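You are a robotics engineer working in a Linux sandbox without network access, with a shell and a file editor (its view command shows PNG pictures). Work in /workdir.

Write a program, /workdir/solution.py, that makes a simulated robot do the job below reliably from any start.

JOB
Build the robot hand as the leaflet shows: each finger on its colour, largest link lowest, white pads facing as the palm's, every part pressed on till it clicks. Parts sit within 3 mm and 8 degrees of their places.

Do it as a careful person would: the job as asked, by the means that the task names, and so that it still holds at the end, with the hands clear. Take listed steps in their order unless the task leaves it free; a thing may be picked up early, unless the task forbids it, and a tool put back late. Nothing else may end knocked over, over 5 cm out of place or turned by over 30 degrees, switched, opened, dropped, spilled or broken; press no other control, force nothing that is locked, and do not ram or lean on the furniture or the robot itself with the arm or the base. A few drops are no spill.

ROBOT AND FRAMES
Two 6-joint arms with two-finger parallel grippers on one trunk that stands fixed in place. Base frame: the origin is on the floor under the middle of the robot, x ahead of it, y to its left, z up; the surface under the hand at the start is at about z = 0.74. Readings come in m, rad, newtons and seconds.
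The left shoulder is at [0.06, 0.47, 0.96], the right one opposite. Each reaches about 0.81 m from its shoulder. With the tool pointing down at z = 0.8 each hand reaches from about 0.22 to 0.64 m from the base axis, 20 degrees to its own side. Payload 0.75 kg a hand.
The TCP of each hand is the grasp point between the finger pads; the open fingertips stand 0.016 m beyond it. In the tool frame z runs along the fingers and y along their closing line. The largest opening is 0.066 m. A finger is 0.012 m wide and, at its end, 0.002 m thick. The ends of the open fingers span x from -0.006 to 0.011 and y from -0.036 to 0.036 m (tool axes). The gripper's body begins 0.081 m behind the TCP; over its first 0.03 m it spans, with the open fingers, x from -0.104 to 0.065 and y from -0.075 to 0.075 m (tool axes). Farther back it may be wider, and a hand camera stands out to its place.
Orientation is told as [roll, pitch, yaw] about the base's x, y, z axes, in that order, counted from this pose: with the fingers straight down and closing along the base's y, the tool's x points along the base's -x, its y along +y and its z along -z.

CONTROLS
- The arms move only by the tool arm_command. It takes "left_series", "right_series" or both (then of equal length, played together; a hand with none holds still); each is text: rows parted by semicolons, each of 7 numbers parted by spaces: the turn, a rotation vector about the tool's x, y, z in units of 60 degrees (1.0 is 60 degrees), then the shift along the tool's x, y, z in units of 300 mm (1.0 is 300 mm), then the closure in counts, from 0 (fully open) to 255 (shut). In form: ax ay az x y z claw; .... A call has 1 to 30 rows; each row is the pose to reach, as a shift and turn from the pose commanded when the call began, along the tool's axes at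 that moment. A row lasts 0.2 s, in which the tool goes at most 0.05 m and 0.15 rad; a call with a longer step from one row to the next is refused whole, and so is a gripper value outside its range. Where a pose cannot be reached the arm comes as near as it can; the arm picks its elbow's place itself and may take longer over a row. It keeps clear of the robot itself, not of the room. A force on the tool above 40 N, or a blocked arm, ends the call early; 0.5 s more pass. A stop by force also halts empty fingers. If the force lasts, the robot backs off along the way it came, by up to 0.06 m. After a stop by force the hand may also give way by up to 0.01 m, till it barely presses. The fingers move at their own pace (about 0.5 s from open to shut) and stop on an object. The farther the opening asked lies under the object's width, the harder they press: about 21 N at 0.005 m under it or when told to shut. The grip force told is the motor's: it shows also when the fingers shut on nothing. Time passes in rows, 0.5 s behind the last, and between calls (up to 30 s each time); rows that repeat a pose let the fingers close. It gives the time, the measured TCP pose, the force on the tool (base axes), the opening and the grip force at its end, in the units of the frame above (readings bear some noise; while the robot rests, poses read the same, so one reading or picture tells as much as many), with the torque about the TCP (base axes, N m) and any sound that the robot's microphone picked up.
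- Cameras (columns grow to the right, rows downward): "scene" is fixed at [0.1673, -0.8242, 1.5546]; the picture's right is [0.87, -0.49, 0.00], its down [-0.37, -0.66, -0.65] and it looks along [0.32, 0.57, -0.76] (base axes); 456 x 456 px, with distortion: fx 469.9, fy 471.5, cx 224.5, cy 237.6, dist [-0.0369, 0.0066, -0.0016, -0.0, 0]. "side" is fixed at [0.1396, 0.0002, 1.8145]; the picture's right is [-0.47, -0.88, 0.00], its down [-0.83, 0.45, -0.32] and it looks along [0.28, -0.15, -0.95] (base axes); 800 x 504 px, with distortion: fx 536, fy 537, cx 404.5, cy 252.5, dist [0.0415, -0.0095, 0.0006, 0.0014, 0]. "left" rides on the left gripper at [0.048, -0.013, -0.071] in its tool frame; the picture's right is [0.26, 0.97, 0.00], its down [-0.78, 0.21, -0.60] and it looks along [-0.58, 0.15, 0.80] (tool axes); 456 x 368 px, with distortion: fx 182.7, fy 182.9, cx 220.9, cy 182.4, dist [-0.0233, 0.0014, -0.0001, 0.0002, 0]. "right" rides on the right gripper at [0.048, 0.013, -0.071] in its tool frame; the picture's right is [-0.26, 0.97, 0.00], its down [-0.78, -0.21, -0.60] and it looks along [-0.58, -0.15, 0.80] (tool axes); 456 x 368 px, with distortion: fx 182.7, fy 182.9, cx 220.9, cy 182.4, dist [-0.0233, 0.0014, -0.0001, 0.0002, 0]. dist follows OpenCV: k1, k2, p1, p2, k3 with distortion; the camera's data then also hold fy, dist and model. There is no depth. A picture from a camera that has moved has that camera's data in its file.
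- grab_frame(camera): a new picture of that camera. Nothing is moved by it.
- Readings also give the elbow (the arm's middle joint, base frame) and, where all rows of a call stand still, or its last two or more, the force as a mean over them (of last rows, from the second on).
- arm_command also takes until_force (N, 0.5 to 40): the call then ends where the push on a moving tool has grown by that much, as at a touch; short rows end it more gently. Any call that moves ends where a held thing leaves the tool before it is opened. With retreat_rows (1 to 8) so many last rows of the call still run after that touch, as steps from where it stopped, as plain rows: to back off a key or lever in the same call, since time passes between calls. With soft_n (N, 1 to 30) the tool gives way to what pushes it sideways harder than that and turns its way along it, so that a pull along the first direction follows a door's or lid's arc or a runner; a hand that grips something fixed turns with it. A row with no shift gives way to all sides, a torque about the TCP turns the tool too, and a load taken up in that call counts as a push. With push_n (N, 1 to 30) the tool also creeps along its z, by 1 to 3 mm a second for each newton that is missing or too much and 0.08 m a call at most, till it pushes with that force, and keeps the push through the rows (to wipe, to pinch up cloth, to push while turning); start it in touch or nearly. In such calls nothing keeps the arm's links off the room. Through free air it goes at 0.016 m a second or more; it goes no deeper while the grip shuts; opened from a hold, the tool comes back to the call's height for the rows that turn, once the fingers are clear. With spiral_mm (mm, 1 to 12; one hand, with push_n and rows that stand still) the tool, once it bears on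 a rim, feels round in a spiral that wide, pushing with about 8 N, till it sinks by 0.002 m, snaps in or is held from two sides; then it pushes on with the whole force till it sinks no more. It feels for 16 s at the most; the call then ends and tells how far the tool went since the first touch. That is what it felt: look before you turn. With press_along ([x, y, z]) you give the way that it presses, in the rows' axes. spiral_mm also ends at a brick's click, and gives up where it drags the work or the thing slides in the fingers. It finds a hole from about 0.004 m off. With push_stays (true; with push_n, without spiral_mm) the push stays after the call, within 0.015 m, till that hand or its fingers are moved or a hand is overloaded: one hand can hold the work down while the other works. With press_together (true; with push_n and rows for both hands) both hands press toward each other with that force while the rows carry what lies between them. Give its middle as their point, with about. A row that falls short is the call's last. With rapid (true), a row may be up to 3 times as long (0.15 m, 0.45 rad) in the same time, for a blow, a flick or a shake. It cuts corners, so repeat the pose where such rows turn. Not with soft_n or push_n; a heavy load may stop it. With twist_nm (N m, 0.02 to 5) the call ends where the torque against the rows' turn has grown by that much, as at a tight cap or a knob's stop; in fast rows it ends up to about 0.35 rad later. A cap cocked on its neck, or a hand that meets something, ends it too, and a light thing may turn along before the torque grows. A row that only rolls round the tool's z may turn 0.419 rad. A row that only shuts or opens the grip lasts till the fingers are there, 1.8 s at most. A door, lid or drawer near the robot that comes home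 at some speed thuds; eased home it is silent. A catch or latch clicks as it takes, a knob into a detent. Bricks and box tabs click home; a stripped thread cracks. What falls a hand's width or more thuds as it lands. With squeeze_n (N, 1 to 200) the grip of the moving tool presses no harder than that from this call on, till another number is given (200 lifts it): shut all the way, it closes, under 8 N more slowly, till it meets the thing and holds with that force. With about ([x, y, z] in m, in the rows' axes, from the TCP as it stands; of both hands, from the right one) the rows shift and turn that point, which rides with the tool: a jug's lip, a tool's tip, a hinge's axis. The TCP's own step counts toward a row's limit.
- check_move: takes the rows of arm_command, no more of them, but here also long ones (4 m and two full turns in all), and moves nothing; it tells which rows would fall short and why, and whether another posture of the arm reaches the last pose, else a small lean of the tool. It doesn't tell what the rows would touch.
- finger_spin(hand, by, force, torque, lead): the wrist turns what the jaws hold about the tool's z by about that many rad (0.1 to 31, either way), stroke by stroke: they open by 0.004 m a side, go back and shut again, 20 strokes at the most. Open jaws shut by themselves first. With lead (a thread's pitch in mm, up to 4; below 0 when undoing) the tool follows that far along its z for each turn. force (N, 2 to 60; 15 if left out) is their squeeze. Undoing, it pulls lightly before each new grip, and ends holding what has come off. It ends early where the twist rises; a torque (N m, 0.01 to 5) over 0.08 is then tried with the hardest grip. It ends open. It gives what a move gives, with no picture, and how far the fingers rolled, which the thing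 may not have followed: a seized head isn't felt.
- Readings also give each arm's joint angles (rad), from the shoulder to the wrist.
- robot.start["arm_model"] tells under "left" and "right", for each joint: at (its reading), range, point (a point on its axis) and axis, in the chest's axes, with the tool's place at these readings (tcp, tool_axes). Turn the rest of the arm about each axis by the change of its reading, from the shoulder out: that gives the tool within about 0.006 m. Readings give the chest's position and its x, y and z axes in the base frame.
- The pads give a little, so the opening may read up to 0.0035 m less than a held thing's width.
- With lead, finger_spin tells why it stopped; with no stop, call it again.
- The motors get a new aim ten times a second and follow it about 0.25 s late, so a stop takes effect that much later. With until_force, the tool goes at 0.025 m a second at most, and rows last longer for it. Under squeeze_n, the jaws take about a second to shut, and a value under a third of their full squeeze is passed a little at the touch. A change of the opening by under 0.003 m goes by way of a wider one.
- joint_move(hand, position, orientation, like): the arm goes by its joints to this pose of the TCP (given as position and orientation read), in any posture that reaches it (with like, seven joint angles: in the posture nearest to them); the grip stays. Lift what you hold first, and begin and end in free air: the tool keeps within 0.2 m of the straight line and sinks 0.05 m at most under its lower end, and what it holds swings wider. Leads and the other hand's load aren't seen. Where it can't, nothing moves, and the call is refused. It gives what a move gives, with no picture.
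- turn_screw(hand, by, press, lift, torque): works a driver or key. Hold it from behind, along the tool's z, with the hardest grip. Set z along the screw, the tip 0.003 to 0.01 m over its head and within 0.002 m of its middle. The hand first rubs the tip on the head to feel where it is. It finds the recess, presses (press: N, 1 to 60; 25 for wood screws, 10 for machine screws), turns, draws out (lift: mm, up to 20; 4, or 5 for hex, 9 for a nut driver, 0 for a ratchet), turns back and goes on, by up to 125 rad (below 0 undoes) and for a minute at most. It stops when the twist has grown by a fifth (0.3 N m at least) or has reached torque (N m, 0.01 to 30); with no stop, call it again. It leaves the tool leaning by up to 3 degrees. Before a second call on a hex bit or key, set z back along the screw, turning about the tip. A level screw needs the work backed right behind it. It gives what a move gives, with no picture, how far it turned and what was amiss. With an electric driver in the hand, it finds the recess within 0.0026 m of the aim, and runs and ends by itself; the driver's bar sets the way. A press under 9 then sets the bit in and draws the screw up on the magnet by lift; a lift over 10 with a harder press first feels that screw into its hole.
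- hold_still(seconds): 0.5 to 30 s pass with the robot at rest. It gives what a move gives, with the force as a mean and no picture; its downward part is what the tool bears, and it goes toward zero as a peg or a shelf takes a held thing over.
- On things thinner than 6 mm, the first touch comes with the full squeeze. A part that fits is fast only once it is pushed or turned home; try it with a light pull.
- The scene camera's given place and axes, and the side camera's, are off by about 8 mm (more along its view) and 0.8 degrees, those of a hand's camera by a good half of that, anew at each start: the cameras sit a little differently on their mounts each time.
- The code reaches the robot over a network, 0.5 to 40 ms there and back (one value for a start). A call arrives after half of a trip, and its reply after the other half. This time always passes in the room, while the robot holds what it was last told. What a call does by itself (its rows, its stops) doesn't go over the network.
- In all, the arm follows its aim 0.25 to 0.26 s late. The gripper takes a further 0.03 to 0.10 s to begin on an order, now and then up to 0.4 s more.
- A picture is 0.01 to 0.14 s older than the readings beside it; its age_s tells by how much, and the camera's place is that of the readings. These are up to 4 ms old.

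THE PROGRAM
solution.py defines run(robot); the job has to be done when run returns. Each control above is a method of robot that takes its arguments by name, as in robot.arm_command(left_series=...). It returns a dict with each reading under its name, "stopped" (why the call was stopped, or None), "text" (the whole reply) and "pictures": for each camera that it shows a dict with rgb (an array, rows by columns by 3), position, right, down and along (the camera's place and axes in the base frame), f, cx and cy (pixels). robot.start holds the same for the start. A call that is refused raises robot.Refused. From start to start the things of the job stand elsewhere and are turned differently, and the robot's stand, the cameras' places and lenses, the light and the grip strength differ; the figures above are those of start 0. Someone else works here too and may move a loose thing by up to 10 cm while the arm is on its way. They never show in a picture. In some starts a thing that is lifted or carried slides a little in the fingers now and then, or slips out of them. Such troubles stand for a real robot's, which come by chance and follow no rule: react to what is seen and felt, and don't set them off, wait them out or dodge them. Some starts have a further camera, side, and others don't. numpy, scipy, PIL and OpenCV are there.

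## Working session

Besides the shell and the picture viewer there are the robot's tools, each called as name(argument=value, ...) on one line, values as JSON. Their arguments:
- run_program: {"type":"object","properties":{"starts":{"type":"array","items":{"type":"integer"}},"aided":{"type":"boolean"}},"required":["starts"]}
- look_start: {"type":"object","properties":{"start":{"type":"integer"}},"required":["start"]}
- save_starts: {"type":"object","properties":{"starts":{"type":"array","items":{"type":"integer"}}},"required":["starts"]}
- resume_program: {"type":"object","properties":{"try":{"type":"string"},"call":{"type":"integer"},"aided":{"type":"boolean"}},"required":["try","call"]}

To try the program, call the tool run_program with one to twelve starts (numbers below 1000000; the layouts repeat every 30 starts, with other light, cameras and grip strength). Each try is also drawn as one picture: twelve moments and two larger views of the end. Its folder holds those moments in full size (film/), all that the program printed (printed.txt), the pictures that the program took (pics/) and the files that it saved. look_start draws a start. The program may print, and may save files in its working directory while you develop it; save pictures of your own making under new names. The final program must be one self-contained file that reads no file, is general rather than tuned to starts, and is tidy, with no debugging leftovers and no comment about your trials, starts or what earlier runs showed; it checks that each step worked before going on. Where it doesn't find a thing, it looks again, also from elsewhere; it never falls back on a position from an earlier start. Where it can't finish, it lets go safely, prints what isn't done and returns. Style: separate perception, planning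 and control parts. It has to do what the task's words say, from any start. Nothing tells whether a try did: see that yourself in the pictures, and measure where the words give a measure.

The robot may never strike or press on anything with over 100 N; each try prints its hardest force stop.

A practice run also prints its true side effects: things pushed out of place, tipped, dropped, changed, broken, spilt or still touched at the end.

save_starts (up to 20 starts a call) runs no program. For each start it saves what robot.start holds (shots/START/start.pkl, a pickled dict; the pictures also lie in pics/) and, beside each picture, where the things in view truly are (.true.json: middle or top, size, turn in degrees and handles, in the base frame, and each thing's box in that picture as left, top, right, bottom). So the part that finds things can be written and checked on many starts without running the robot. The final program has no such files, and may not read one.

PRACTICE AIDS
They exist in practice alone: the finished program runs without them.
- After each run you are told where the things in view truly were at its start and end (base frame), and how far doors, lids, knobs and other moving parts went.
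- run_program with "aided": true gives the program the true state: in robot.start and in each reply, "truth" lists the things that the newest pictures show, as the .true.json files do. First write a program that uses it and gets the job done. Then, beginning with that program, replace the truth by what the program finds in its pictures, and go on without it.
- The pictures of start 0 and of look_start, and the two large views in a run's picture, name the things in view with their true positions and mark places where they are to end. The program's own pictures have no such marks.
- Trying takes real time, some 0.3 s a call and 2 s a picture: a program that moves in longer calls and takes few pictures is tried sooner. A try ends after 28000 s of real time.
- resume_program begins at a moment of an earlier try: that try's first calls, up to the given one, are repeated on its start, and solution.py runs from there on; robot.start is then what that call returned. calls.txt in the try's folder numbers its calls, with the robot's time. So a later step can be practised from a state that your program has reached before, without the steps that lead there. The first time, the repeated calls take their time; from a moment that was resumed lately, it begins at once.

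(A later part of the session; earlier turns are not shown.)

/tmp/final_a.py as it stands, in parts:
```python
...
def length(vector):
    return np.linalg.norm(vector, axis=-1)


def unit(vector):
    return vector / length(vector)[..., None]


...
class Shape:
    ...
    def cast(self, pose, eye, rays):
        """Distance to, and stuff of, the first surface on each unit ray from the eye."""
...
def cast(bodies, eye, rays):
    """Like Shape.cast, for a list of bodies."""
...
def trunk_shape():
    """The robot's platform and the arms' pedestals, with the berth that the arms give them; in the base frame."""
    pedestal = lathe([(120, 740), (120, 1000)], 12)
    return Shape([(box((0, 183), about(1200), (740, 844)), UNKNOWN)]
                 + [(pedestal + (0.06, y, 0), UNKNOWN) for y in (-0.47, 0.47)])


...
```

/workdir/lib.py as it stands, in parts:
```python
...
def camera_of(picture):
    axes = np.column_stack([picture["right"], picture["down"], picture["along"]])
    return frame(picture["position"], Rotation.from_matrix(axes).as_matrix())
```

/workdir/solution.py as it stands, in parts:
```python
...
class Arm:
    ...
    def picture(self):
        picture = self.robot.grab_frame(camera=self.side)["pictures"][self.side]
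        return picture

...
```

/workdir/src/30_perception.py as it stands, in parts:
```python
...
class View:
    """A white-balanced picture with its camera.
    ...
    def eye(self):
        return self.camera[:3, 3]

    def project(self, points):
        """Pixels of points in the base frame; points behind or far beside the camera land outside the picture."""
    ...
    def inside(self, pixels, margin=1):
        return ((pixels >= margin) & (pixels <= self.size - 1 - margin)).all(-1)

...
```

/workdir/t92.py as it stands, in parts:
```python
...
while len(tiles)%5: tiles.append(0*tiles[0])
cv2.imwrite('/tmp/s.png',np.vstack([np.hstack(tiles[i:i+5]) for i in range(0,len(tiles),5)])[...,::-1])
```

run_program(starts=[500,501,502,503,504,505,506,507,508,509,510,511])

```text
start 500: the program ran to its end; ended at 1134 s after 522 calls; force stops 0; side effects: none; picture: runs/031_start500/film.png
truly, at the start (base frame, m): red knuckle middle [0.589, -0.242, 0.768], turned 37.0 degrees; red long link middle [0.365, -0.216, 0.763], turned -169.0 degrees; red short link middle [0.549, -0.058, 0.758], turned 68.0 degrees; fingertip middle [0.263, 0.29, 0.755], turned 63.0 degrees; green knuckle middle [0.478, -0.046, 0.768], turned 35.0 degrees; green long link middle [0.29, 0.1, 0.763], turned 165.0 degrees; green short link middle [0.4, 0.26, 0.758], turned 88.0 degrees; fingertip middle [0.488, -0.251, 0.755], turned 152.0 degrees; blue knuckle middle [0.433, -0.164, 0.768], turned -134.0 degrees; blue long link middle [0.405, -0.289, 0.763], turned 132.0 degrees; blue short link middle [0.336, 0.486, 0.758], turned 156.0 degrees; fingertip middle [0.277, 0.206, 0.755], turned 130.0 degrees; yellow knuckle middle [0.38, 0.367, 0.768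], turned 101.0 degrees; yellow long link middle [0.255, -0.215, 0.763], turned 172.0 degrees; yellow short link middle [0.445, 0.432, 0.758], turned 85.0 degrees; fingertip middle [0.539, 0.232, 0.755], turned -46.0 degrees
truly, at the end (base frame, m): red knuckle middle [0.428, 0.192, 0.864], turned -90.0 degrees; red long link middle [0.428, 0.192, 0.904], turned -90.0 degrees; red short link middle [0.424, 0.192, 0.935], turned -90.0 degrees; fingertip middle [0.425, 0.14, 0.957], turned -45.0 degrees; green knuckle middle [0.428, 0.14, 0.864], turned -90.0 degrees; green long link middle [0.428, 0.14, 0.904], turned -91.0 degrees; green short link middle [0.424, 0.14, 0.935], turned -90.0 degrees; fingertip middle [0.425, 0.192, 0.957], turned 137.0 degrees; blue knuckle middle [0.428, 0.088, 0.864], turned -90.0 degrees; blue long link middle [0.428, 0.087, 0.905], turned -89.0 degrees; blue short link middle [0.424, 0.087, 0.935], turned -90.0 degrees; fingertip middle [0.425, 0.087, 0.957], turned 74.0 degrees; yellow knuckle middle [0.428, 0.032, 0.82], turned -89.0 degrees; yellow long link middle [0.428, 0.032, 0.861], turned -90.0 degrees; yellow short link middle [0.424, 0.032, 0.892], turned -90.0 degrees; fingertip middle [0.425, 0.032, 0.914], turned -125.0 degrees
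The hand is built.

start 501: the program ran to its end; ended at 1059 s after 501 calls; force stops 0; side effects: none; picture: runs/031_start501/film.png
truly, at the start (base frame, m): red knuckle middle [0.447, -0.31, 0.768], turned 143.0 degrees; red long link middle [0.314, -0.101, 0.763], turned -129.0 degrees; red short link middle [0.505, -0.236, 0.758], turned 91.0 degrees; fingertip middle [0.551, 0.059, 0.755], turned -144.0 degrees; green knuckle middle [0.613, 0.062, 0.768], turned -158.0 degrees; green long link middle [0.565, -0.21, 0.763], turned 11.0 degrees; green short link middle [0.366, -0.053, 0.758], turned -76.0 degrees; fingertip middle [0.49, -0.407, 0.755], turned -169.0 degrees; blue knuckle middle [0.459, -0.468, 0.768], turned 11.0 degrees; blue long link middle [0.441, -0.2, 0.763], turned -70.0 degrees; blue short link middle [0.38, 0.046, 0.758], turned 123.0 degrees; fingertip middle [0.494, 0.107, 0.755], turned 44.0 degrees; yellow knuckle middle [0.502, 0.22, 0.768], turned 158.0 degrees; yellow long link middle [0.544, -0.34, 0.763], turned 32.0 degrees; yellow short link middle [0.632, -0.185, 0.758], turned 87.0 degrees; fingertip middle [0.441, 0.139, 0.755], turned 122.0 degrees
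truly, at the end (base frame, m): red knuckle middle [0.478, -0.008, 0.864], turned -91.0 degrees; red long link middle [0.478, -0.008, 0.904], turned -91.0 degrees; red short link middle [0.474, -0.008, 0.935], turned -90.0 degrees; fingertip middle [0.475, -0.008, 0.957], turned 152.0 degrees; green knuckle middle [0.477, -0.06, 0.863], turned -91.0 degrees; green long link middle [0.477, -0.06, 0.904], turned -90.0 degrees; green short link middle [0.474, -0.06, 0.935], turned -90.0 degrees; fingertip middle [0.476, -0.168, 0.914], turned -118.0 degrees; blue knuckle middle [0.477, -0.112, 0.864], turned -90.0 degrees; blue long link middle [0.478, -0.112, 0.904], turned -90.0 degrees; blue short link middle [0.474, -0.112, 0.935], turned -90.0 degrees; fingertip middle [0.475, -0.06, 0.957], turned 58.0 degrees; yellow knuckle middle [0.478, -0.168, 0.821], turned -90.0 degrees; yellow long link middle [0.478, -0.168, 0.862], turned -90.0 degrees; yellow short link middle [0.475, -0.168, 0.892], turned -90.0 degrees; fingertip middle [0.475, -0.112, 0.957], turned 19.0 degrees
The hand is built.

start 502: the program ran to its end; ended at 955 s after 476 calls; force stops 0; side effects: none; picture: runs/031_start502/film.png
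truly, at the start (base frame, m): red knuckle middle [0.569, -0.172, 0.768], turned 153.0 degrees; red long link middle [0.285, -0.264, 0.763], turned -131.0 degrees; red short link middle [0.443, -0.255, 0.758], turned 115.0 degrees; fingertip middle [0.292, 0.323, 0.755], turned -165.0 degrees; green knuckle middle [0.318, 0.088, 0.768], turned -146.0 degrees; green long link middle [0.338, -0.537, 0.763], turned -76.0 degrees; green short link middle [0.39, 0.12, 0.758], turned 1.0 degrees; fingertip middle [0.247, -0.333, 0.755], turned 61.0 degrees; blue knuckle middle [0.481, -0.329, 0.768], turned 2.0 degrees; blue long link middle [0.569, -0.474, 0.763], turned -129.0 degrees; blue short link middle [0.457, 0.286, 0.758], turned -129.0 degrees; fingertip middle [0.31, -0.148, 0.755], turned 113.0 degrees; yellow knuckle middle [0.332, 0.228, 0.768], turned -138.0 degrees; yellow long link middle [0.323, -0.094, 0.763], turned -139.0 degrees; yellow short link middle [0.397, 0.304, 0.758], turned -175.0 degrees; fingertip middle [0.347, 0.03, 0.755], turned -46.0 degrees
truly, at the end (base frame, m): red knuckle middle [0.428, -0.008, 0.864], turned -90.0 degrees; red long link middle [0.428, -0.008, 0.905], turned -90.0 degrees; red short link middle [0.424, -0.009, 0.935], turned -89.0 degrees; fingertip middle [0.425, -0.061, 0.957], turned 21.0 degrees; green knuckle middle [0.428, -0.06, 0.864], turned -90.0 degrees; green long link middle [0.428, -0.06, 0.905], turned -90.0 degrees; green short link middle [0.424, -0.061, 0.935], turned -90.0 degrees; fingertip middle [0.425, -0.112, 0.957], turned -39.0 degrees; blue knuckle middle [0.427, -0.112, 0.863], turned -90.0 degrees; blue long link middle [0.427, -0.112, 0.904], turned -90.0 degrees; blue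 short link middle [0.424, -0.112, 0.935], turned -90.0 degrees; fingertip middle [0.425, -0.168, 0.914], turned 128.0 degrees; yellow knuckle middle [0.427, -0.168, 0.82], turned -90.0 degrees; yellow long link middle [0.427, -0.168, 0.861], turned -90.0 degrees; yellow short link middle [0.424, -0.168, 0.892], turned -90.0 degrees; fingertip middle [0.425, -0.009, 0.957], turned -166.0 degrees
The hand is built.

start 503: the program ran to its end; ended at 956 s after 442 calls; force stops 0; side effects: none; picture: runs/031_start503/film.png
truly, at the start (base frame, m): red knuckle middle [0.284, 0.025, 0.768], turned 67.0 degrees; red long link middle [0.253, -0.432, 0.763], turned 67.0 degrees; red short link middle [0.289, -0.104, 0.758], turned -179.0 degrees; fingertip middle [0.4, 0.186, 0.755], turned 10.0 degrees; green knuckle middle [0.442, 0.242, 0.768], turned -122.0 degrees; green long link middle [0.479, -0.166, 0.763], turned 174.0 degrees; green short link middle [0.511, 0.161, 0.758], turned -8.0 degrees; fingertip middle [0.412, -0.331, 0.755], turned 70.0 degrees; blue knuckle middle [0.495, -0.064, 0.768], turned -160.0 degrees; blue long link middle [0.326, -0.372, 0.763], turned 71.0 degrees; blue short link middle [0.248, 0.242, 0.758], turned 122.0 degrees; fingertip middle [0.311, 0.122, 0.755], turned 33.0 degrees; yellow knuckle middle [0.34, 0.415, 0.768], turned 58.0 degrees; yellow long link middle [0.369, -0.142, 0.763], turned 50.0 degrees; yellow short link middle [0.329, 0.206, 0.758], turned 52.0 degrees; fingertip middle [0.451, 0.418, 0.755], turned -154.0 degrees
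truly, at the end (base frame, m): red knuckle middle [0.428, 0.092, 0.864], turned -90.0 degrees; red long link middle [0.428, 0.091, 0.905], turned -91.0 degrees; red short link middle [0.424, 0.091, 0.935], turned -90.0 degrees; fingertip middle [0.425, 0.091, 0.957], turned -136.0 degrees; green knuckle middle [0.428, 0.04, 0.863], turned -90.0 degrees; green long link middle [0.428, 0.04, 0.904], turned -90.0 degrees; green short link middle [0.424, 0.04, 0.935], turned -89.0 degrees; fingertip middle [0.425, -0.067, 0.914], turned -23.0 degrees; blue knuckle middle [0.428, -0.012, 0.864], turned -90.0 degrees; blue long link middle [0.428, -0.013, 0.905], turned -90.0 degrees; blue short link middle [0.424, -0.014, 0.935], turned -90.0 degrees; fingertip middle [0.425, -0.014, 0.958], turned 151.0 degrees; yellow knuckle middle [0.428, -0.068, 0.821], turned -90.0 degrees; yellow long link middle [0.428, -0.068, 0.862], turned -90.0 degrees; yellow short link middle [0.424, -0.067, 0.892], turned -90.0 degrees; fingertip middle [0.425, 0.04, 0.957], turned 9.0 degrees
The hand is built.

start 504: the program ran to its end; ended at 1237 s after 539 calls; force stops 0; side effects: none; picture: runs/031_start504/film.png
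truly, at the start (base frame, m): red knuckle middle [0.3, 0.016, 0.768], turned 3.0 degrees; red long link middle [0.379, -0.118, 0.763], turned -97.0 degrees; red short link middle [0.377, -0.024, 0.758], turned 129.0 degrees; fingertip middle [0.318, 0.165, 0.755], turned -71.0 degrees; green knuckle middle [0.296, 0.249, 0.768], turned 142.0 degrees; green long link middle [0.452, -0.193, 0.763], turned -10.0 degrees; green short link middle [0.554, 0.19, 0.758], turned 87.0 degrees; fingertip middle [0.382, 0.023, 0.755], turned 15.0 degrees; blue knuckle middle [0.351, 0.111, 0.768], turned 81.0 degrees; blue long link middle [0.511, -0.168, 0.763], turned 143.0 degrees; blue short link middle [0.371, 0.299, 0.758], turned -8.0 degrees; fingertip middle [0.279, 0.42, 0.755], turned 6.0 degrees; yellow knuckle middle [0.514, 0.276, 0.768], turned 100.0 degrees; yellow long link middle [0.443, -0.252, 0.763], turned -120.0 degrees; yellow short link middle [0.395, 0.566, 0.758], turned 84.0 degrees; fingertip middle [0.507, 0.114, 0.755], turned 124.0 degrees
truly, at the end (base frame, m): red knuckle middle [0.428, 0.192, 0.864], turned -90.0 degrees; red long link middle [0.428, 0.192, 0.905], turned -90.0 degrees; red short link middle [0.424, 0.192, 0.935], turned -90.0 degrees; fingertip middle [0.425, 0.14, 0.957], turned 39.0 degrees; green knuckle middle [0.428, 0.14, 0.863], turned -90.0 degrees; green long link middle [0.428, 0.14, 0.904], turned -91.0 degrees; green short link middle [0.424, 0.14, 0.935], turned -90.0 degrees; fingertip middle [0.425, 0.192, 0.957], turned -121.0 degrees; blue knuckle middle [0.428, 0.088, 0.863], turned -90.0 degrees; blue long link middle [0.428, 0.088, 0.904], turned -91.0 degrees; blue short link middle [0.424,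 0.088, 0.935], turned -90.0 degrees; fingertip middle [0.425, 0.088, 0.957], turned 106.0 degrees; yellow knuckle middle [0.428, 0.032, 0.82], turned -90.0 degrees; yellow long link middle [0.428, 0.032, 0.861], turned -90.0 degrees; yellow short link middle [0.424, 0.032, 0.892], turned -90.0 degrees; fingertip middle [0.425, 0.032, 0.914], turned 51.0 degrees
The hand is built.

start 505: the program ran to its end; ended at 1375 s after 611 calls; force stops 0; side effects: none; picture: runs/031_start505/film.png
truly, at the start (base frame, m): red knuckle middle [0.418, -0.126, 0.768], turned -127.0 degrees; red long link middle [0.34, -0.346, 0.763], turned 136.0 degrees; red short link middle [0.599, -0.203, 0.758], turned -106.0 degrees; fingertip middle [0.389, 0.234, 0.755], turned 162.0 degrees; green knuckle middle [0.604, 0.289, 0.768], turned -135.0 degrees; green long link middle [0.517, -0.451, 0.763], turned -63.0 degrees; green short link middle [0.581, -0.142, 0.758], turned 88.0 degrees; fingertip middle [0.44, -0.365, 0.755], turned -143.0 degrees; blue knuckle middle [0.349, -0.253, 0.768], turned -32.0 degrees; blue long link middle [0.303, -0.147, 0.763], turned 135.0 degrees; blue short link middle [0.366, 0.427, 0.758], turned -25.0 degrees; fingertip middle [0.47, 0.181, 0.755], turned 49.0 degrees; yellow knuckle middle [0.661, 0.114, 0.768], turned -120.0 degrees; yellow long link middle [0.521, -0.16, 0.763], turned 63.0 degrees; yellow short link middle [0.519, 0.218, 0.758], turned 159.0 degrees; fingertip middle [0.408, 0.105, 0.755], turned -172.0 degrees
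truly, at the end (base frame, m): red knuckle middle [0.478, 0.042, 0.864], turned -91.0 degrees; red long link middle [0.478, 0.042, 0.905], turned -91.0 degrees; red short link middle [0.474, 0.042, 0.935], turned -91.0 degrees; fingertip middle [0.475, -0.062, 0.957], turned 16.0 degrees; green knuckle middle [0.477, -0.01, 0.863], turned -90.0 degrees; green long link middle [0.477, -0.01, 0.904], turned -90.0 degrees; green short link middle [0.474, -0.01, 0.935], turned -91.0 degrees; fingertip middle [0.475, -0.118, 0.914], turned 123.0 degrees; blue knuckle middle [0.477, -0.062, 0.864], turned -90.0 degrees; blue long link middle [0.477, -0.062, 0.904], turned -90.0 degrees; blue short link middle [0.474, -0.062, 0.935], turned -91.0 degrees; fingertip middle [0.475, -0.01, 0.957], turned 55.0 degrees; yellow knuckle middle [0.478, -0.118, 0.821], turned -90.0 degrees; yellow long link middle [0.478, -0.118, 0.861], turned -90.0 degrees; yellow short link middle [0.474, -0.118, 0.892], turned -90.0 degrees; fingertip middle [0.475, 0.042, 0.957], turned -54.0 degrees
The hand is built.

start 506: the program ran to its end; ended at 1091 s after 548 calls; force stops 0; side effects: none; picture: runs/031_start506/film.png
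truly, at the start (base frame, m): red knuckle middle [0.293, -0.241, 0.768], turned -27.0 degrees; red long link middle [0.21, -0.531, 0.763], turned 178.0 degrees; red short link middle [0.54, -0.192, 0.758], turned -7.0 degrees; fingertip middle [0.339, 0.043, 0.755], turned -114.0 degrees; green knuckle middle [0.524, -0.107, 0.768], turned 81.0 degrees; green long link middle [0.496, -0.296, 0.763], turned -34.0 degrees; green short link middle [0.391, 0.196, 0.758], turned 135.0 degrees; fingertip middle [0.29, -0.311, 0.755], turned -58.0 degrees; blue knuckle middle [0.287, -0.385, 0.768], turned -86.0 degrees; blue long link middle [0.395, -0.479, 0.763], turned 78.0 degrees; blue short link middle [0.256, -0.143, 0.758], turned -164.0 degrees; fingertip middle [0.464, 0.032, 0.755], turned 59.0 degrees; yellow knuckle middle [0.455, -0.102, 0.768], turned 107.0 degrees; yellow long link middle [0.422, -0.558, 0.763], turned -140.0 degrees; yellow short link middle [0.625, 0.154, 0.758], turned -49.0 degrees; fingertip middle [0.482, -0.16, 0.755], turned 129.0 degrees
truly, at the end (base frame, m): red knuckle middle [0.377, -0.058, 0.863], turned -90.0 degrees; red long link middle [0.378, -0.058, 0.904], turned -89.0 degrees; red short link middle [0.374, -0.058, 0.935], turned -90.0 degrees; fingertip middle [0.375, -0.11, 0.957], turned 3.0 degrees; green knuckle middle [0.378, -0.11, 0.864], turned -90.0 degrees; green long link middle [0.378, -0.11, 0.904], turned -90.0 degrees; green short link middle [0.374, -0.11, 0.935], turned -90.0 degrees; fingertip middle [0.375, -0.162, 0.957], turned -115.0 degrees; blue knuckle middle [0.378, -0.162, 0.863], turned -90.0 degrees; blue long link middle [0.378, -0.162, 0.904], turned -90.0 degrees; blue short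 link middle [0.374, -0.162, 0.935], turned -90.0 degrees; fingertip middle [0.375, -0.058, 0.957], turned 163.0 degrees; yellow knuckle middle [0.377, -0.218, 0.82], turned -90.0 degrees; yellow long link middle [0.377, -0.218, 0.861], turned -90.0 degrees; yellow short link middle [0.374, -0.218, 0.892], turned -90.0 degrees; fingertip middle [0.375, -0.218, 0.914], turned 160.0 degrees
The hand is built.

start 507: the program ran to its end; ended at 1490 s after 644 calls; force stops 0; side effects: none; picture: runs/031_start507/film.png
truly, at the start (base frame, m): red knuckle middle [0.218, 0.001, 0.768], turned 149.0 degrees; red long link middle [0.482, -0.039, 0.763], turned -171.0 degrees; red short link middle [0.349, -0.184, 0.758], turned -14.0 degrees; fingertip middle [0.341, 0.188, 0.755], turned 109.0 degrees; green knuckle middle [0.54, 0.128, 0.768], turned 172.0 degrees; green long link middle [0.321, -0.248, 0.763], turned 34.0 degrees; green short link middle [0.469, 0.119, 0.758], turned -33.0 degrees; fingertip middle [0.506, -0.2, 0.755], turned -44.0 degrees; blue knuckle middle [0.352, -0.11, 0.768], turned 162.0 degrees; blue long link middle [0.326, -0.313, 0.763], turned 76.0 degrees; blue short link middle [0.222, 0.192, 0.758], turned 25.0 degrees; fingertip middle [0.272, 0.009, 0.755], turned 83.0 degrees; yellow knuckle middle [0.373, 0.265, 0.768], turned -82.0 degrees; yellow long link middle [0.389, -0.053, 0.763], turned 101.0 degrees; yellow short link middle [0.222, 0.322, 0.758], turned 49.0 degrees; fingertip middle [0.286, 0.058, 0.755], turned 6.0 degrees
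truly, at the end (base frame, m): red knuckle middle [0.378, 0.142, 0.864], turned -90.0 degrees; red long link middle [0.378, 0.142, 0.904], turned -91.0 degrees; red short link middle [0.374, 0.142, 0.935], turned -91.0 degrees; fingertip middle [0.375, 0.142, 0.957], turned -53.0 degrees; green knuckle middle [0.378, 0.09, 0.864], turned -91.0 degrees; green long link middle [0.377, 0.09, 0.905], turned -91.0 degrees; green short link middle [0.374, 0.09, 0.935], turned -91.0 degrees; fingertip middle [0.375, -0.018, 0.914], turned -109.0 degrees; blue knuckle middle [0.377, 0.038, 0.863], turned -90.0 degrees; blue long link middle [0.377, 0.038, 0.904], turned -90.0 degrees; blue short link middle [0.374, 0.038, 0.935], turned -90.0 degrees; fingertip middle [0.375, 0.038, 0.957], turned -49.0 degrees; yellow knuckle middle [0.377, -0.018, 0.82], turned -89.0 degrees; yellow long link middle [0.377, -0.018, 0.861], turned -90.0 degrees; yellow short link middle [0.374, -0.018, 0.892], turned -90.0 degrees; fingertip middle [0.375, 0.089, 0.957], turned 38.0 degrees
The hand is built.

start 508: the program ran to its end; ended at 820 s after 405 calls; force stops 0; side effects: none; picture: runs/031_start508/film.png
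truly, at the start (base frame, m): red knuckle middle [0.422, -0.494, 0.768], turned -152.0 degrees; red long link middle [0.494, -0.446, 0.763], turned -73.0 degrees; red short link middle [0.24, -0.239, 0.758], turned 173.0 degrees; fingertip middle [0.328, 0.15, 0.755], turned -95.0 degrees; green knuckle middle [0.499, -0.266, 0.768], turned 89.0 degrees; green long link middle [0.263, -0.689, 0.763], turned 53.0 degrees; green short link middle [0.491, -0.061, 0.758], turned 98.0 degrees; fingertip middle [0.277, -0.322, 0.755], turned 27.0 degrees; blue knuckle middle [0.325, -0.391, 0.768], turned -129.0 degrees; blue long link middle [0.388, -0.083, 0.763], turned 41.0 degrees; blue short link middle [0.212, -0.157, 0.758], turned -114.0 degrees; fingertip middle [0.289, -0.182, 0.755], turned -83.0 degrees; yellow knuckle middle [0.276, 0.034, 0.768], turned 62.0 degrees; yellow long link middle [0.215, -0.534, 0.763], turned 67.0 degrees; yellow short link middle [0.3, -0.103, 0.758], turned 180.0 degrees; fingertip middle [0.49, -0.168, 0.755], turned -25.0 degrees
truly, at the end (base frame, m): red knuckle middle [0.377, -0.158, 0.863], turned -90.0 degrees; red long link middle [0.377, -0.158, 0.904], turned -90.0 degrees; red short link middle [0.24, -0.239, 0.758], turned 173.0 degrees; fingertip middle [0.328, 0.15, 0.755], turned -95.0 degrees; green knuckle middle [0.377, -0.21, 0.863], turned -90.0 degrees; green long link middle [0.377, -0.21, 0.904], turned -90.0 degrees; green short link middle [0.491, -0.061, 0.758], turned 98.0 degrees; fingertip middle [0.277, -0.322, 0.755], turned 27.0 degrees; blue knuckle middle [0.377, -0.262, 0.863], turned -90.0 degrees; blue long link middle [0.378, -0.262, 0.905], turned -90.0 degrees; blue short link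 middle [0.212, -0.157, 0.758], turned -114.0 degrees; fingertip middle [0.289, -0.182, 0.755], turned -83.0 degrees; yellow knuckle middle [0.377, -0.318, 0.82], turned -90.0 degrees; yellow long link middle [0.377, -0.318, 0.861], turned -90.0 degrees; yellow short link middle [0.175, 0.069, 0.752], turned 62.0 degrees; fingertip middle [0.49, -0.168, 0.755], turned -25.0 degrees
Not done: no yellow short link is to be found within reach. Parts that are not on the hand: yellow short link, blue short link, green short link, red short link, yellow fingertip, blue fingertip, green fingertip, red fingertip.

start 509: the program ran to its end; ended at 1247 s after 558 calls; force stops 0; side effects: none; picture: runs/031_start509/film.png
truly, at the start (base frame, m): red knuckle middle [0.354, -0.201, 0.768], turned -46.0 degrees; red long link middle [0.55, -0.225, 0.763], turned -55.0 degrees; red short link middle [0.476, -0.293, 0.758], turned -97.0 degrees; fingertip middle [0.473, 0.078, 0.755], turned 171.0 degrees; green knuckle middle [0.299, -0.105, 0.768], turned 73.0 degrees; green long link middle [0.258, -0.217, 0.763], turned 97.0 degrees; green short link middle [0.542, 0.109, 0.758], turned 151.0 degrees; fingertip middle [0.389, -0.398, 0.755], turned -99.0 degrees; blue knuckle middle [0.296, -0.273, 0.768], turned 83.0 degrees; blue long link middle [0.31, -0.337, 0.763], turned 59.0 degrees; blue short link middle [0.608, 0.163, 0.758], turned 129.0 degrees; fingertip middle [0.337, 0.018, 0.755], turned -1.0 degrees; yellow knuckle middle [0.392, 0.129, 0.768], turned -22.0 degrees; yellow long link middle [0.455, -0.468, 0.763], turned -28.0 degrees; yellow short link middle [0.595, -0.031, 0.758], turned 179.0 degrees; fingertip middle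 [0.331, 0.341, 0.755], turned 143.0 degrees
truly, at the end (base frame, m): red knuckle middle [0.428, -0.008, 0.864], turned -90.0 degrees; red long link middle [0.428, -0.008, 0.905], turned -90.0 degrees; red short link middle [0.424, -0.008, 0.935], turned -91.0 degrees; fingertip middle [0.425, -0.008, 0.957], turned 17.0 degrees; green knuckle middle [0.427, -0.06, 0.863], turned -91.0 degrees; green long link middle [0.427, -0.06, 0.904], turned -90.0 degrees; green short link middle [0.424, -0.06, 0.935], turned -91.0 degrees; fingertip middle [0.425, -0.168, 0.914], turned -63.0 degrees; blue knuckle middle [0.427, -0.112, 0.864], turned -90.0 degrees; blue long link middle [0.428, -0.112, 0.905], turned -90.0 degrees; blue short link middle [0.424, -0.111, 0.935], turned -90.0 degrees; fingertip middle [0.425, -0.111, 0.957], turned -145.0 degrees; yellow knuckle middle [0.427, -0.168, 0.821], turned -90.0 degrees; yellow long link middle [0.427, -0.168, 0.861], turned -90.0 degrees; yellow short link middle [0.424, -0.168, 0.892], turned -90.0 degrees; fingertip middle [0.425, -0.06, 0.957], turned -20.0 degrees
The hand is built.

start 510: the program ran to its end; ended at 800 s after 405 calls; force stops 0; side effects: none; picture: runs/031_start510/film.png
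truly, at the start (base frame, m): red knuckle middle [0.316, -0.108, 0.768], turned 91.0 degrees; red long link middle [0.409, -0.369, 0.763], turned -165.0 degrees; red short link middle [0.322, -0.478, 0.758], turned -147.0 degrees; fingertip middle [0.375, 0.035, 0.755], turned -175.0 degrees; green knuckle middle [0.507, 0.212, 0.768], turned 69.0 degrees; green long link middle [0.268, -0.248, 0.763], turned -65.0 degrees; green short link middle [0.555, 0.082, 0.758], turned -100.0 degrees; fingertip middle [0.336, -0.565, 0.755], turned -128.0 degrees; blue knuckle middle [0.492, -0.323, 0.768], turned 162.0 degrees; blue long link middle [0.573, -0.105, 0.763], turned -73.0 degrees; blue short link middle [0.365, 0.08, 0.758], turned -134.0 degrees; fingertip middle [0.25, -0.129, 0.755], turned 157.0 degrees; yellow knuckle middle [0.452, 0.055, 0.768], turned -32.0 degrees; yellow long link middle [0.502, -0.517, 0.763], turned 13.0 degrees; yellow short link middle [0.26, -0.078, 0.758], turned 88.0 degrees; fingertip middle [0.546, -0.014, 0.755], turned -15.0 degrees
truly, at the end (base frame, m): red knuckle middle [0.427, -0.108, 0.864], turned -90.0 degrees; red long link middle [0.427, -0.108, 0.905], turned -90.0 degrees; red short link middle [0.424, -0.108, 0.935], turned -90.0 degrees; fingertip middle [0.425, -0.16, 0.957], turned 87.0 degrees; green knuckle middle [0.427, -0.16, 0.863], turned -90.0 degrees; green long link middle [0.427, -0.16, 0.904], turned -90.0 degrees; green short link middle [0.424, -0.16, 0.935], turned -90.0 degrees; fingertip middle [0.425, -0.268, 0.914], turned -35.0 degrees; blue knuckle middle [0.427, -0.212, 0.863], turned -90.0 degrees; blue long link middle [0.427, -0.212, 0.904], turned -90.0 degrees; blue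 short link middle [0.424, -0.212, 0.935], turned -91.0 degrees; fingertip middle [0.425, -0.212, 0.957], turned 176.0 degrees; yellow knuckle middle [0.427, -0.268, 0.82], turned -90.0 degrees; yellow long link middle [0.427, -0.268, 0.861], turned -91.0 degrees; yellow short link middle [0.424, -0.268, 0.892], turned -89.0 degrees; fingertip middle [0.425, -0.109, 0.957], turned 76.0 degrees
The hand is built.

start 511: the program ran to its end; ended at 1012 s after 457 calls; force stops 0; side effects: none; picture: runs/031_start511/film.png
truly, at the start (base frame, m): red knuckle middle [0.351, -0.22, 0.768], turned -40.0 degrees; red long link middle [0.561, -0.144, 0.763], turned 87.0 degrees; red short link middle [0.295, -0.356, 0.758], turned 49.0 degrees; fingertip middle [0.392, 0.329, 0.755], turned -152.0 degrees; green knuckle middle [0.402, -0.002, 0.768], turned 23.0 degrees; green long link middle [0.617, -0.384, 0.763], turned -112.0 degrees; green short link middle [0.405, 0.072, 0.758], turned 21.0 degrees; fingertip middle [0.471, -0.201, 0.755], turned 155.0 degrees; blue knuckle middle [0.37, -0.388, 0.768], turned 157.0 degrees; blue long link middle [0.49, -0.436, 0.763], turned 70.0 degrees; blue short link middle [0.321, -0.115, 0.758], turned 121.0 degrees; fingertip middle [0.569, -0.093, 0.755], turned -87.0 degrees; yellow knuckle middle [0.501, 0.14, 0.768], turned -164.0 degrees; yellow long link middle [0.439, -0.328, 0.763], turned -36.0 degrees; yellow short link middle [0.623, -0.124, 0.758], turned 146.0 degrees; fingertip middle [0.332, -0.014, 0.755], turned 36.0 degrees
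truly, at the end (base frame, m): red knuckle middle [0.478, -0.008, 0.864], turned -90.0 degrees; red long link middle [0.478, -0.008, 0.905], turned -90.0 degrees; red short link middle [0.475, -0.008, 0.935], turned -91.0 degrees; fingertip middle [0.475, -0.059, 0.957], turned 48.0 degrees; green knuckle middle [0.477, -0.06, 0.864], turned -90.0 degrees; green long link middle [0.477, -0.06, 0.905], turned -90.0 degrees; green short link middle [0.474, -0.06, 0.935], turned -90.0 degrees; fingertip middle [0.475, -0.112, 0.957], turned 129.0 degrees; blue knuckle middle [0.477, -0.112, 0.864], turned -90.0 degrees; blue long link middle [0.477, -0.112, 0.904], turned -90.0 degrees; blue short link middle [0.474, -0.112, 0.935], turned -90.0 degrees; fingertip middle [0.477, -0.007, 0.957], turned 34.0 degrees; yellow knuckle middle [0.477, -0.168, 0.821], turned -90.0 degrees; yellow long link middle [0.477, -0.169, 0.862], turned -90.0 degrees; yellow short link middle [0.473, -0.169, 0.892], turned -89.0 degrees; fingertip middle [0.474, -0.169, 0.914], turned -78.0 degrees
The hand is built.
```

```bash
cd /workdir && md5sum solution.py && ls runs/031_start508 && ls runs/031_start508/pics | grep -c png && ls runs/031_start508/pics | grep png | tr '\n' ' ' | cut -c1-1800 && grep -v "arm_command$" runs/031_start508/calls.txt | tail -62 | tr '\n' ';' | sed 's/grab_frame/g/g; s/ s / /g'
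```

```text
c784f66ba4388103d1d739a5a3110615  solution.py
calls.txt
film
film.png
pics
printed.txt
solution.py
120
000_left.png 000_right.png 000_scene.png 000_side.png 006_right.png 008_right.png 012_left.png 014_left.png 017_left.png 020_left.png 023_left.png 026_left.png 029_left.png 031_left.png 035_left.png 038_left.png 044_right.png 046_right.png 050_right.png 054_right.png 057_right.png 059_right.png 062_right.png 064_right.png 067_right.png 069_right.png 072_right.png 074_right.png 077_right.png 079_right.png 088_right.png 103_right.png 110_right.png 128_right.png 136_right.png 149_right.png 158_right.png 175_right.png 183_right.png 196_right.png 204_right.png 216_right.png 224_right.png 239_right.png 247_right.png 262_right.png 274_right.png 276_right.png 278_right.png 281_right.png 283_right.png 285_right.png 287_right.png 289_right.png 291_right.png 293_right.png 296_right.png 298_right.png 300_right.png 302_right.png 304_right.png 306_right.png 308_right.png 312_left.png 314_left.png 317_right.png 320_left.png 323_right.png 325_right.png 328_left.png 331_left.png 333_left.png 335_left.png 338_right.png 340_right.png 342_right.png 344_right.png 347_right.png 349_right.png 351_right.png 353_right.png 355_right.png 357_right.png 359_right.png 361_right.png 363_right.png 365_right.png 369_left.png 371_left.png 374_right.png 377_left.png 380_right.png 383_left.png 385_left.png 388_right.png 392_left.png 395_right.png 397_right.png 399_right.png 401_right.png 403_right.png 405_right.png 407_right.png 409_right.png 412_right.png 414_right.png 416_right.png 418_right.png 420_right.png 422_right.png 424_right.png 427_left.png 429_left.png 433_right.png 435_right.png 438_left.png 441_right.png 444_left.png 447_right.png 450_left.png 
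261 547.4 g;263 551.8 g;265 555.9 g;267 561.1 g;269 566.2 g;272 573.4 g;274 576.2 g;277 581.1 g;280 585.9 g;283 590.4 g;285 593.4 g;288 598.7 g;290 601.7 g;292 608.2 g;294 614.8 g;297 621.9 g;299 624.7 g;301 630.1 g;303 632.5 g;305 635.1 g;307 637.8 g;309 641.3 g;311 644.5 g;313 647.7 g;315 650.7 g;317 655.2 g;319 658.1 g;321 662.8 g;323 665.2 g;326 670.6 g;328 674.4 g;331 681.3 g;334 685.9 g;337 690.6 g;340 695.8 g;342 698.6 g;345 703.6 g;348 708.4 g;351 712.8 g;353 719.6 g;355 723.9 g;357 727.9 g;359 731.6 g;361 737.1 g;363 739.2 g;365 741.4 g;367 745.7 g;369 749.1 g;371 753.1 g;373 758.3 g;375 762.6 g;377 768.1 g;379 772.6 g;382 779.8 g;384 782.8 g;387 787.5 g;389 790.0 g;392 794.7 g;395 799.8 g;398 804.8 g;401 809.6 g;404 815.3 g;
```

View /workdir/runs/031_start508/film.png

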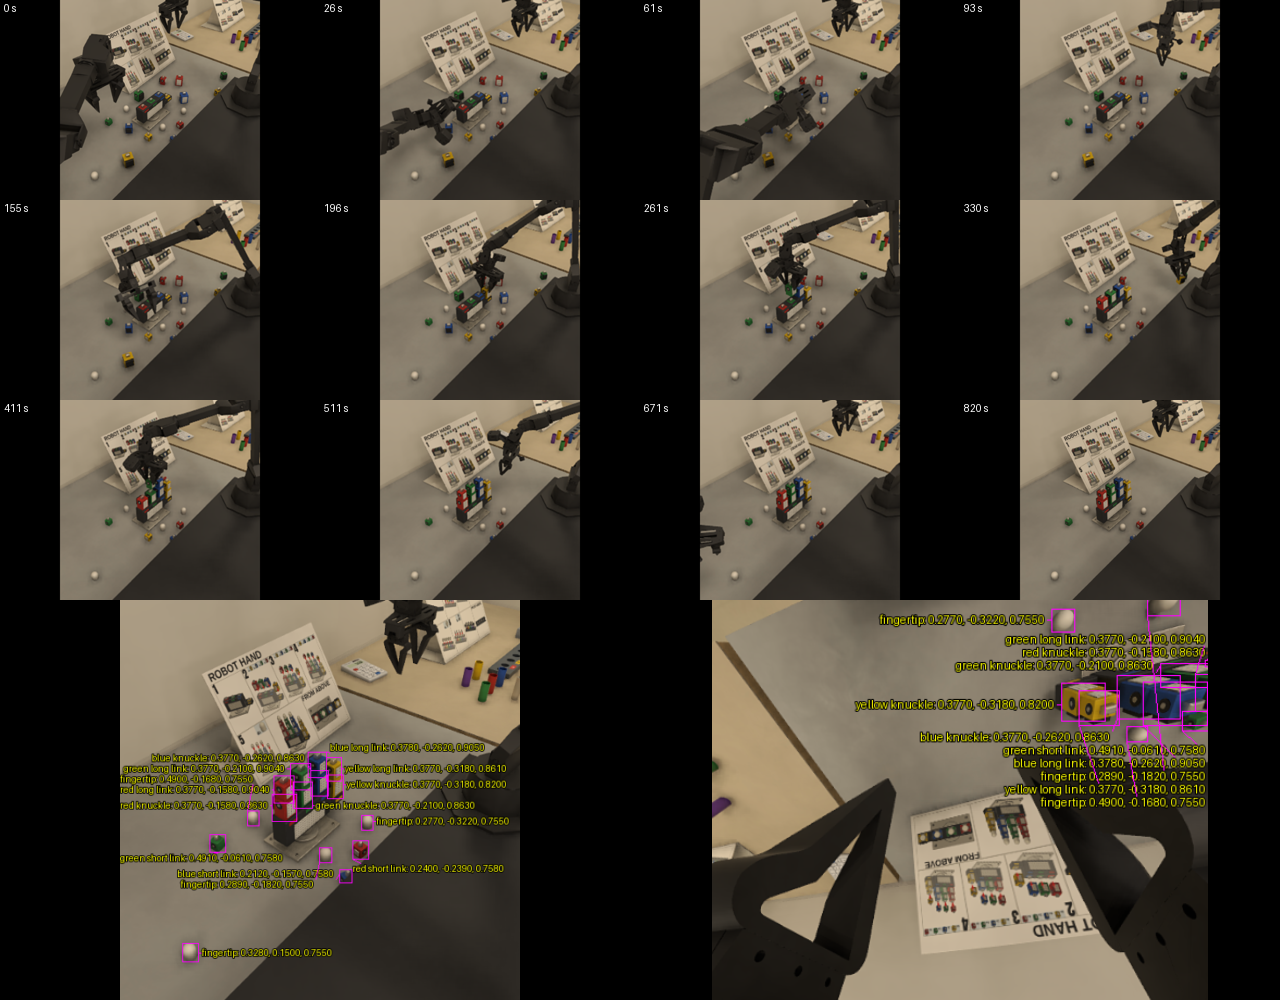

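```bash
cd /workdir && sed -n '222,246p' runs/031_start508/calls.txt | tr '\n' ';' | sed 's/arm_command/a/g; s/grab_frame/G/g'; echo; cat > t97.py <<'E'
from lib import *
import json
d='runs/031_start508/pics/'; P=np.array([[0.175,0.069,0.752],[0.3,-0.103,0.758]]); sel=[]
def load(n):
    j=json.load(open(d+n+'.json')); j['rgb']=cv2.imread(d+n+'.png')[...,::-1]; return j,View(j,camera_of(j))
for f in sorted(glob.glob(d+'[2-4]*.png')):
    n=os.path.basename(f)[:-4]; j,v=load(n); px=v.project(P)
    hid=cast([(trunk_shape(),np.eye(4))],v.eye,unit(P[0]-v.eye)[None])[0][0]<length(P[0]-v.eye)-0.02
    if v.inside(px[0],5) and length(P[0]-v.eye)<0.42 and not hid: sel.append((length(P[0]-v.eye),n))
print(sorted(sel)[:12])
tiles=[]
for n in ['262_right','274_right','276_right']+[n for _,n in sorted(sel)[:3]]:
    j,v=load(n); im=cv2.imread(d+n+'.png')
    for p,c in zip(v.project(P),[(255,0,255),(255,255,0)]): cv2.circle(im,tuple(int(x) for x in p),22,c,1)
    cv2.putText(im,n,(5,18),0,0.6,(0,255,255),1); tiles.append(im)
while len(tiles)<6: tiles.append(0*tiles[0])
cv2.imwrite('/tmp/s.png',np.vstack([np.hstack(tiles[:3]),np.hstack(tiles[3:])]))
E
OMP_NUM_THREADS=1 python t97.py
```

```text
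222 456.4 s a;223 457.3 s a;224 458.7 s a;225 466.2 s a;226 466.2 s G;227 469.6 s a;228 471.0 s a;229 472.6 s a;230 473.7 s a;231 475.5 s a;232 479.3 s a;233 480.5 s a;234 481.8 s a;235 482.6 s joint_move;236 484.9 s a;237 484.9 s G;238 496.9 s a;239 496.9 s G;240 501.9 s a;241 502.0 s G;242 511.4 s a;243 511.4 s G;244 514.1 s a;245 514.1 s G;246 519.4 s a;
[(np.float64(0.27664737482940266), '424_right'), (np.float64(0.2922742547676754), '300_right'), (np.float64(0.3080765002397943), '306_right'), (np.float64(0.3094236739488432), '296_right'), (np.float64(0.30951041985690886), '355_right'), (np.float64(0.3404381588482701), '351_right'), (np.float64(0.34254840533857406), '335_left')]
```

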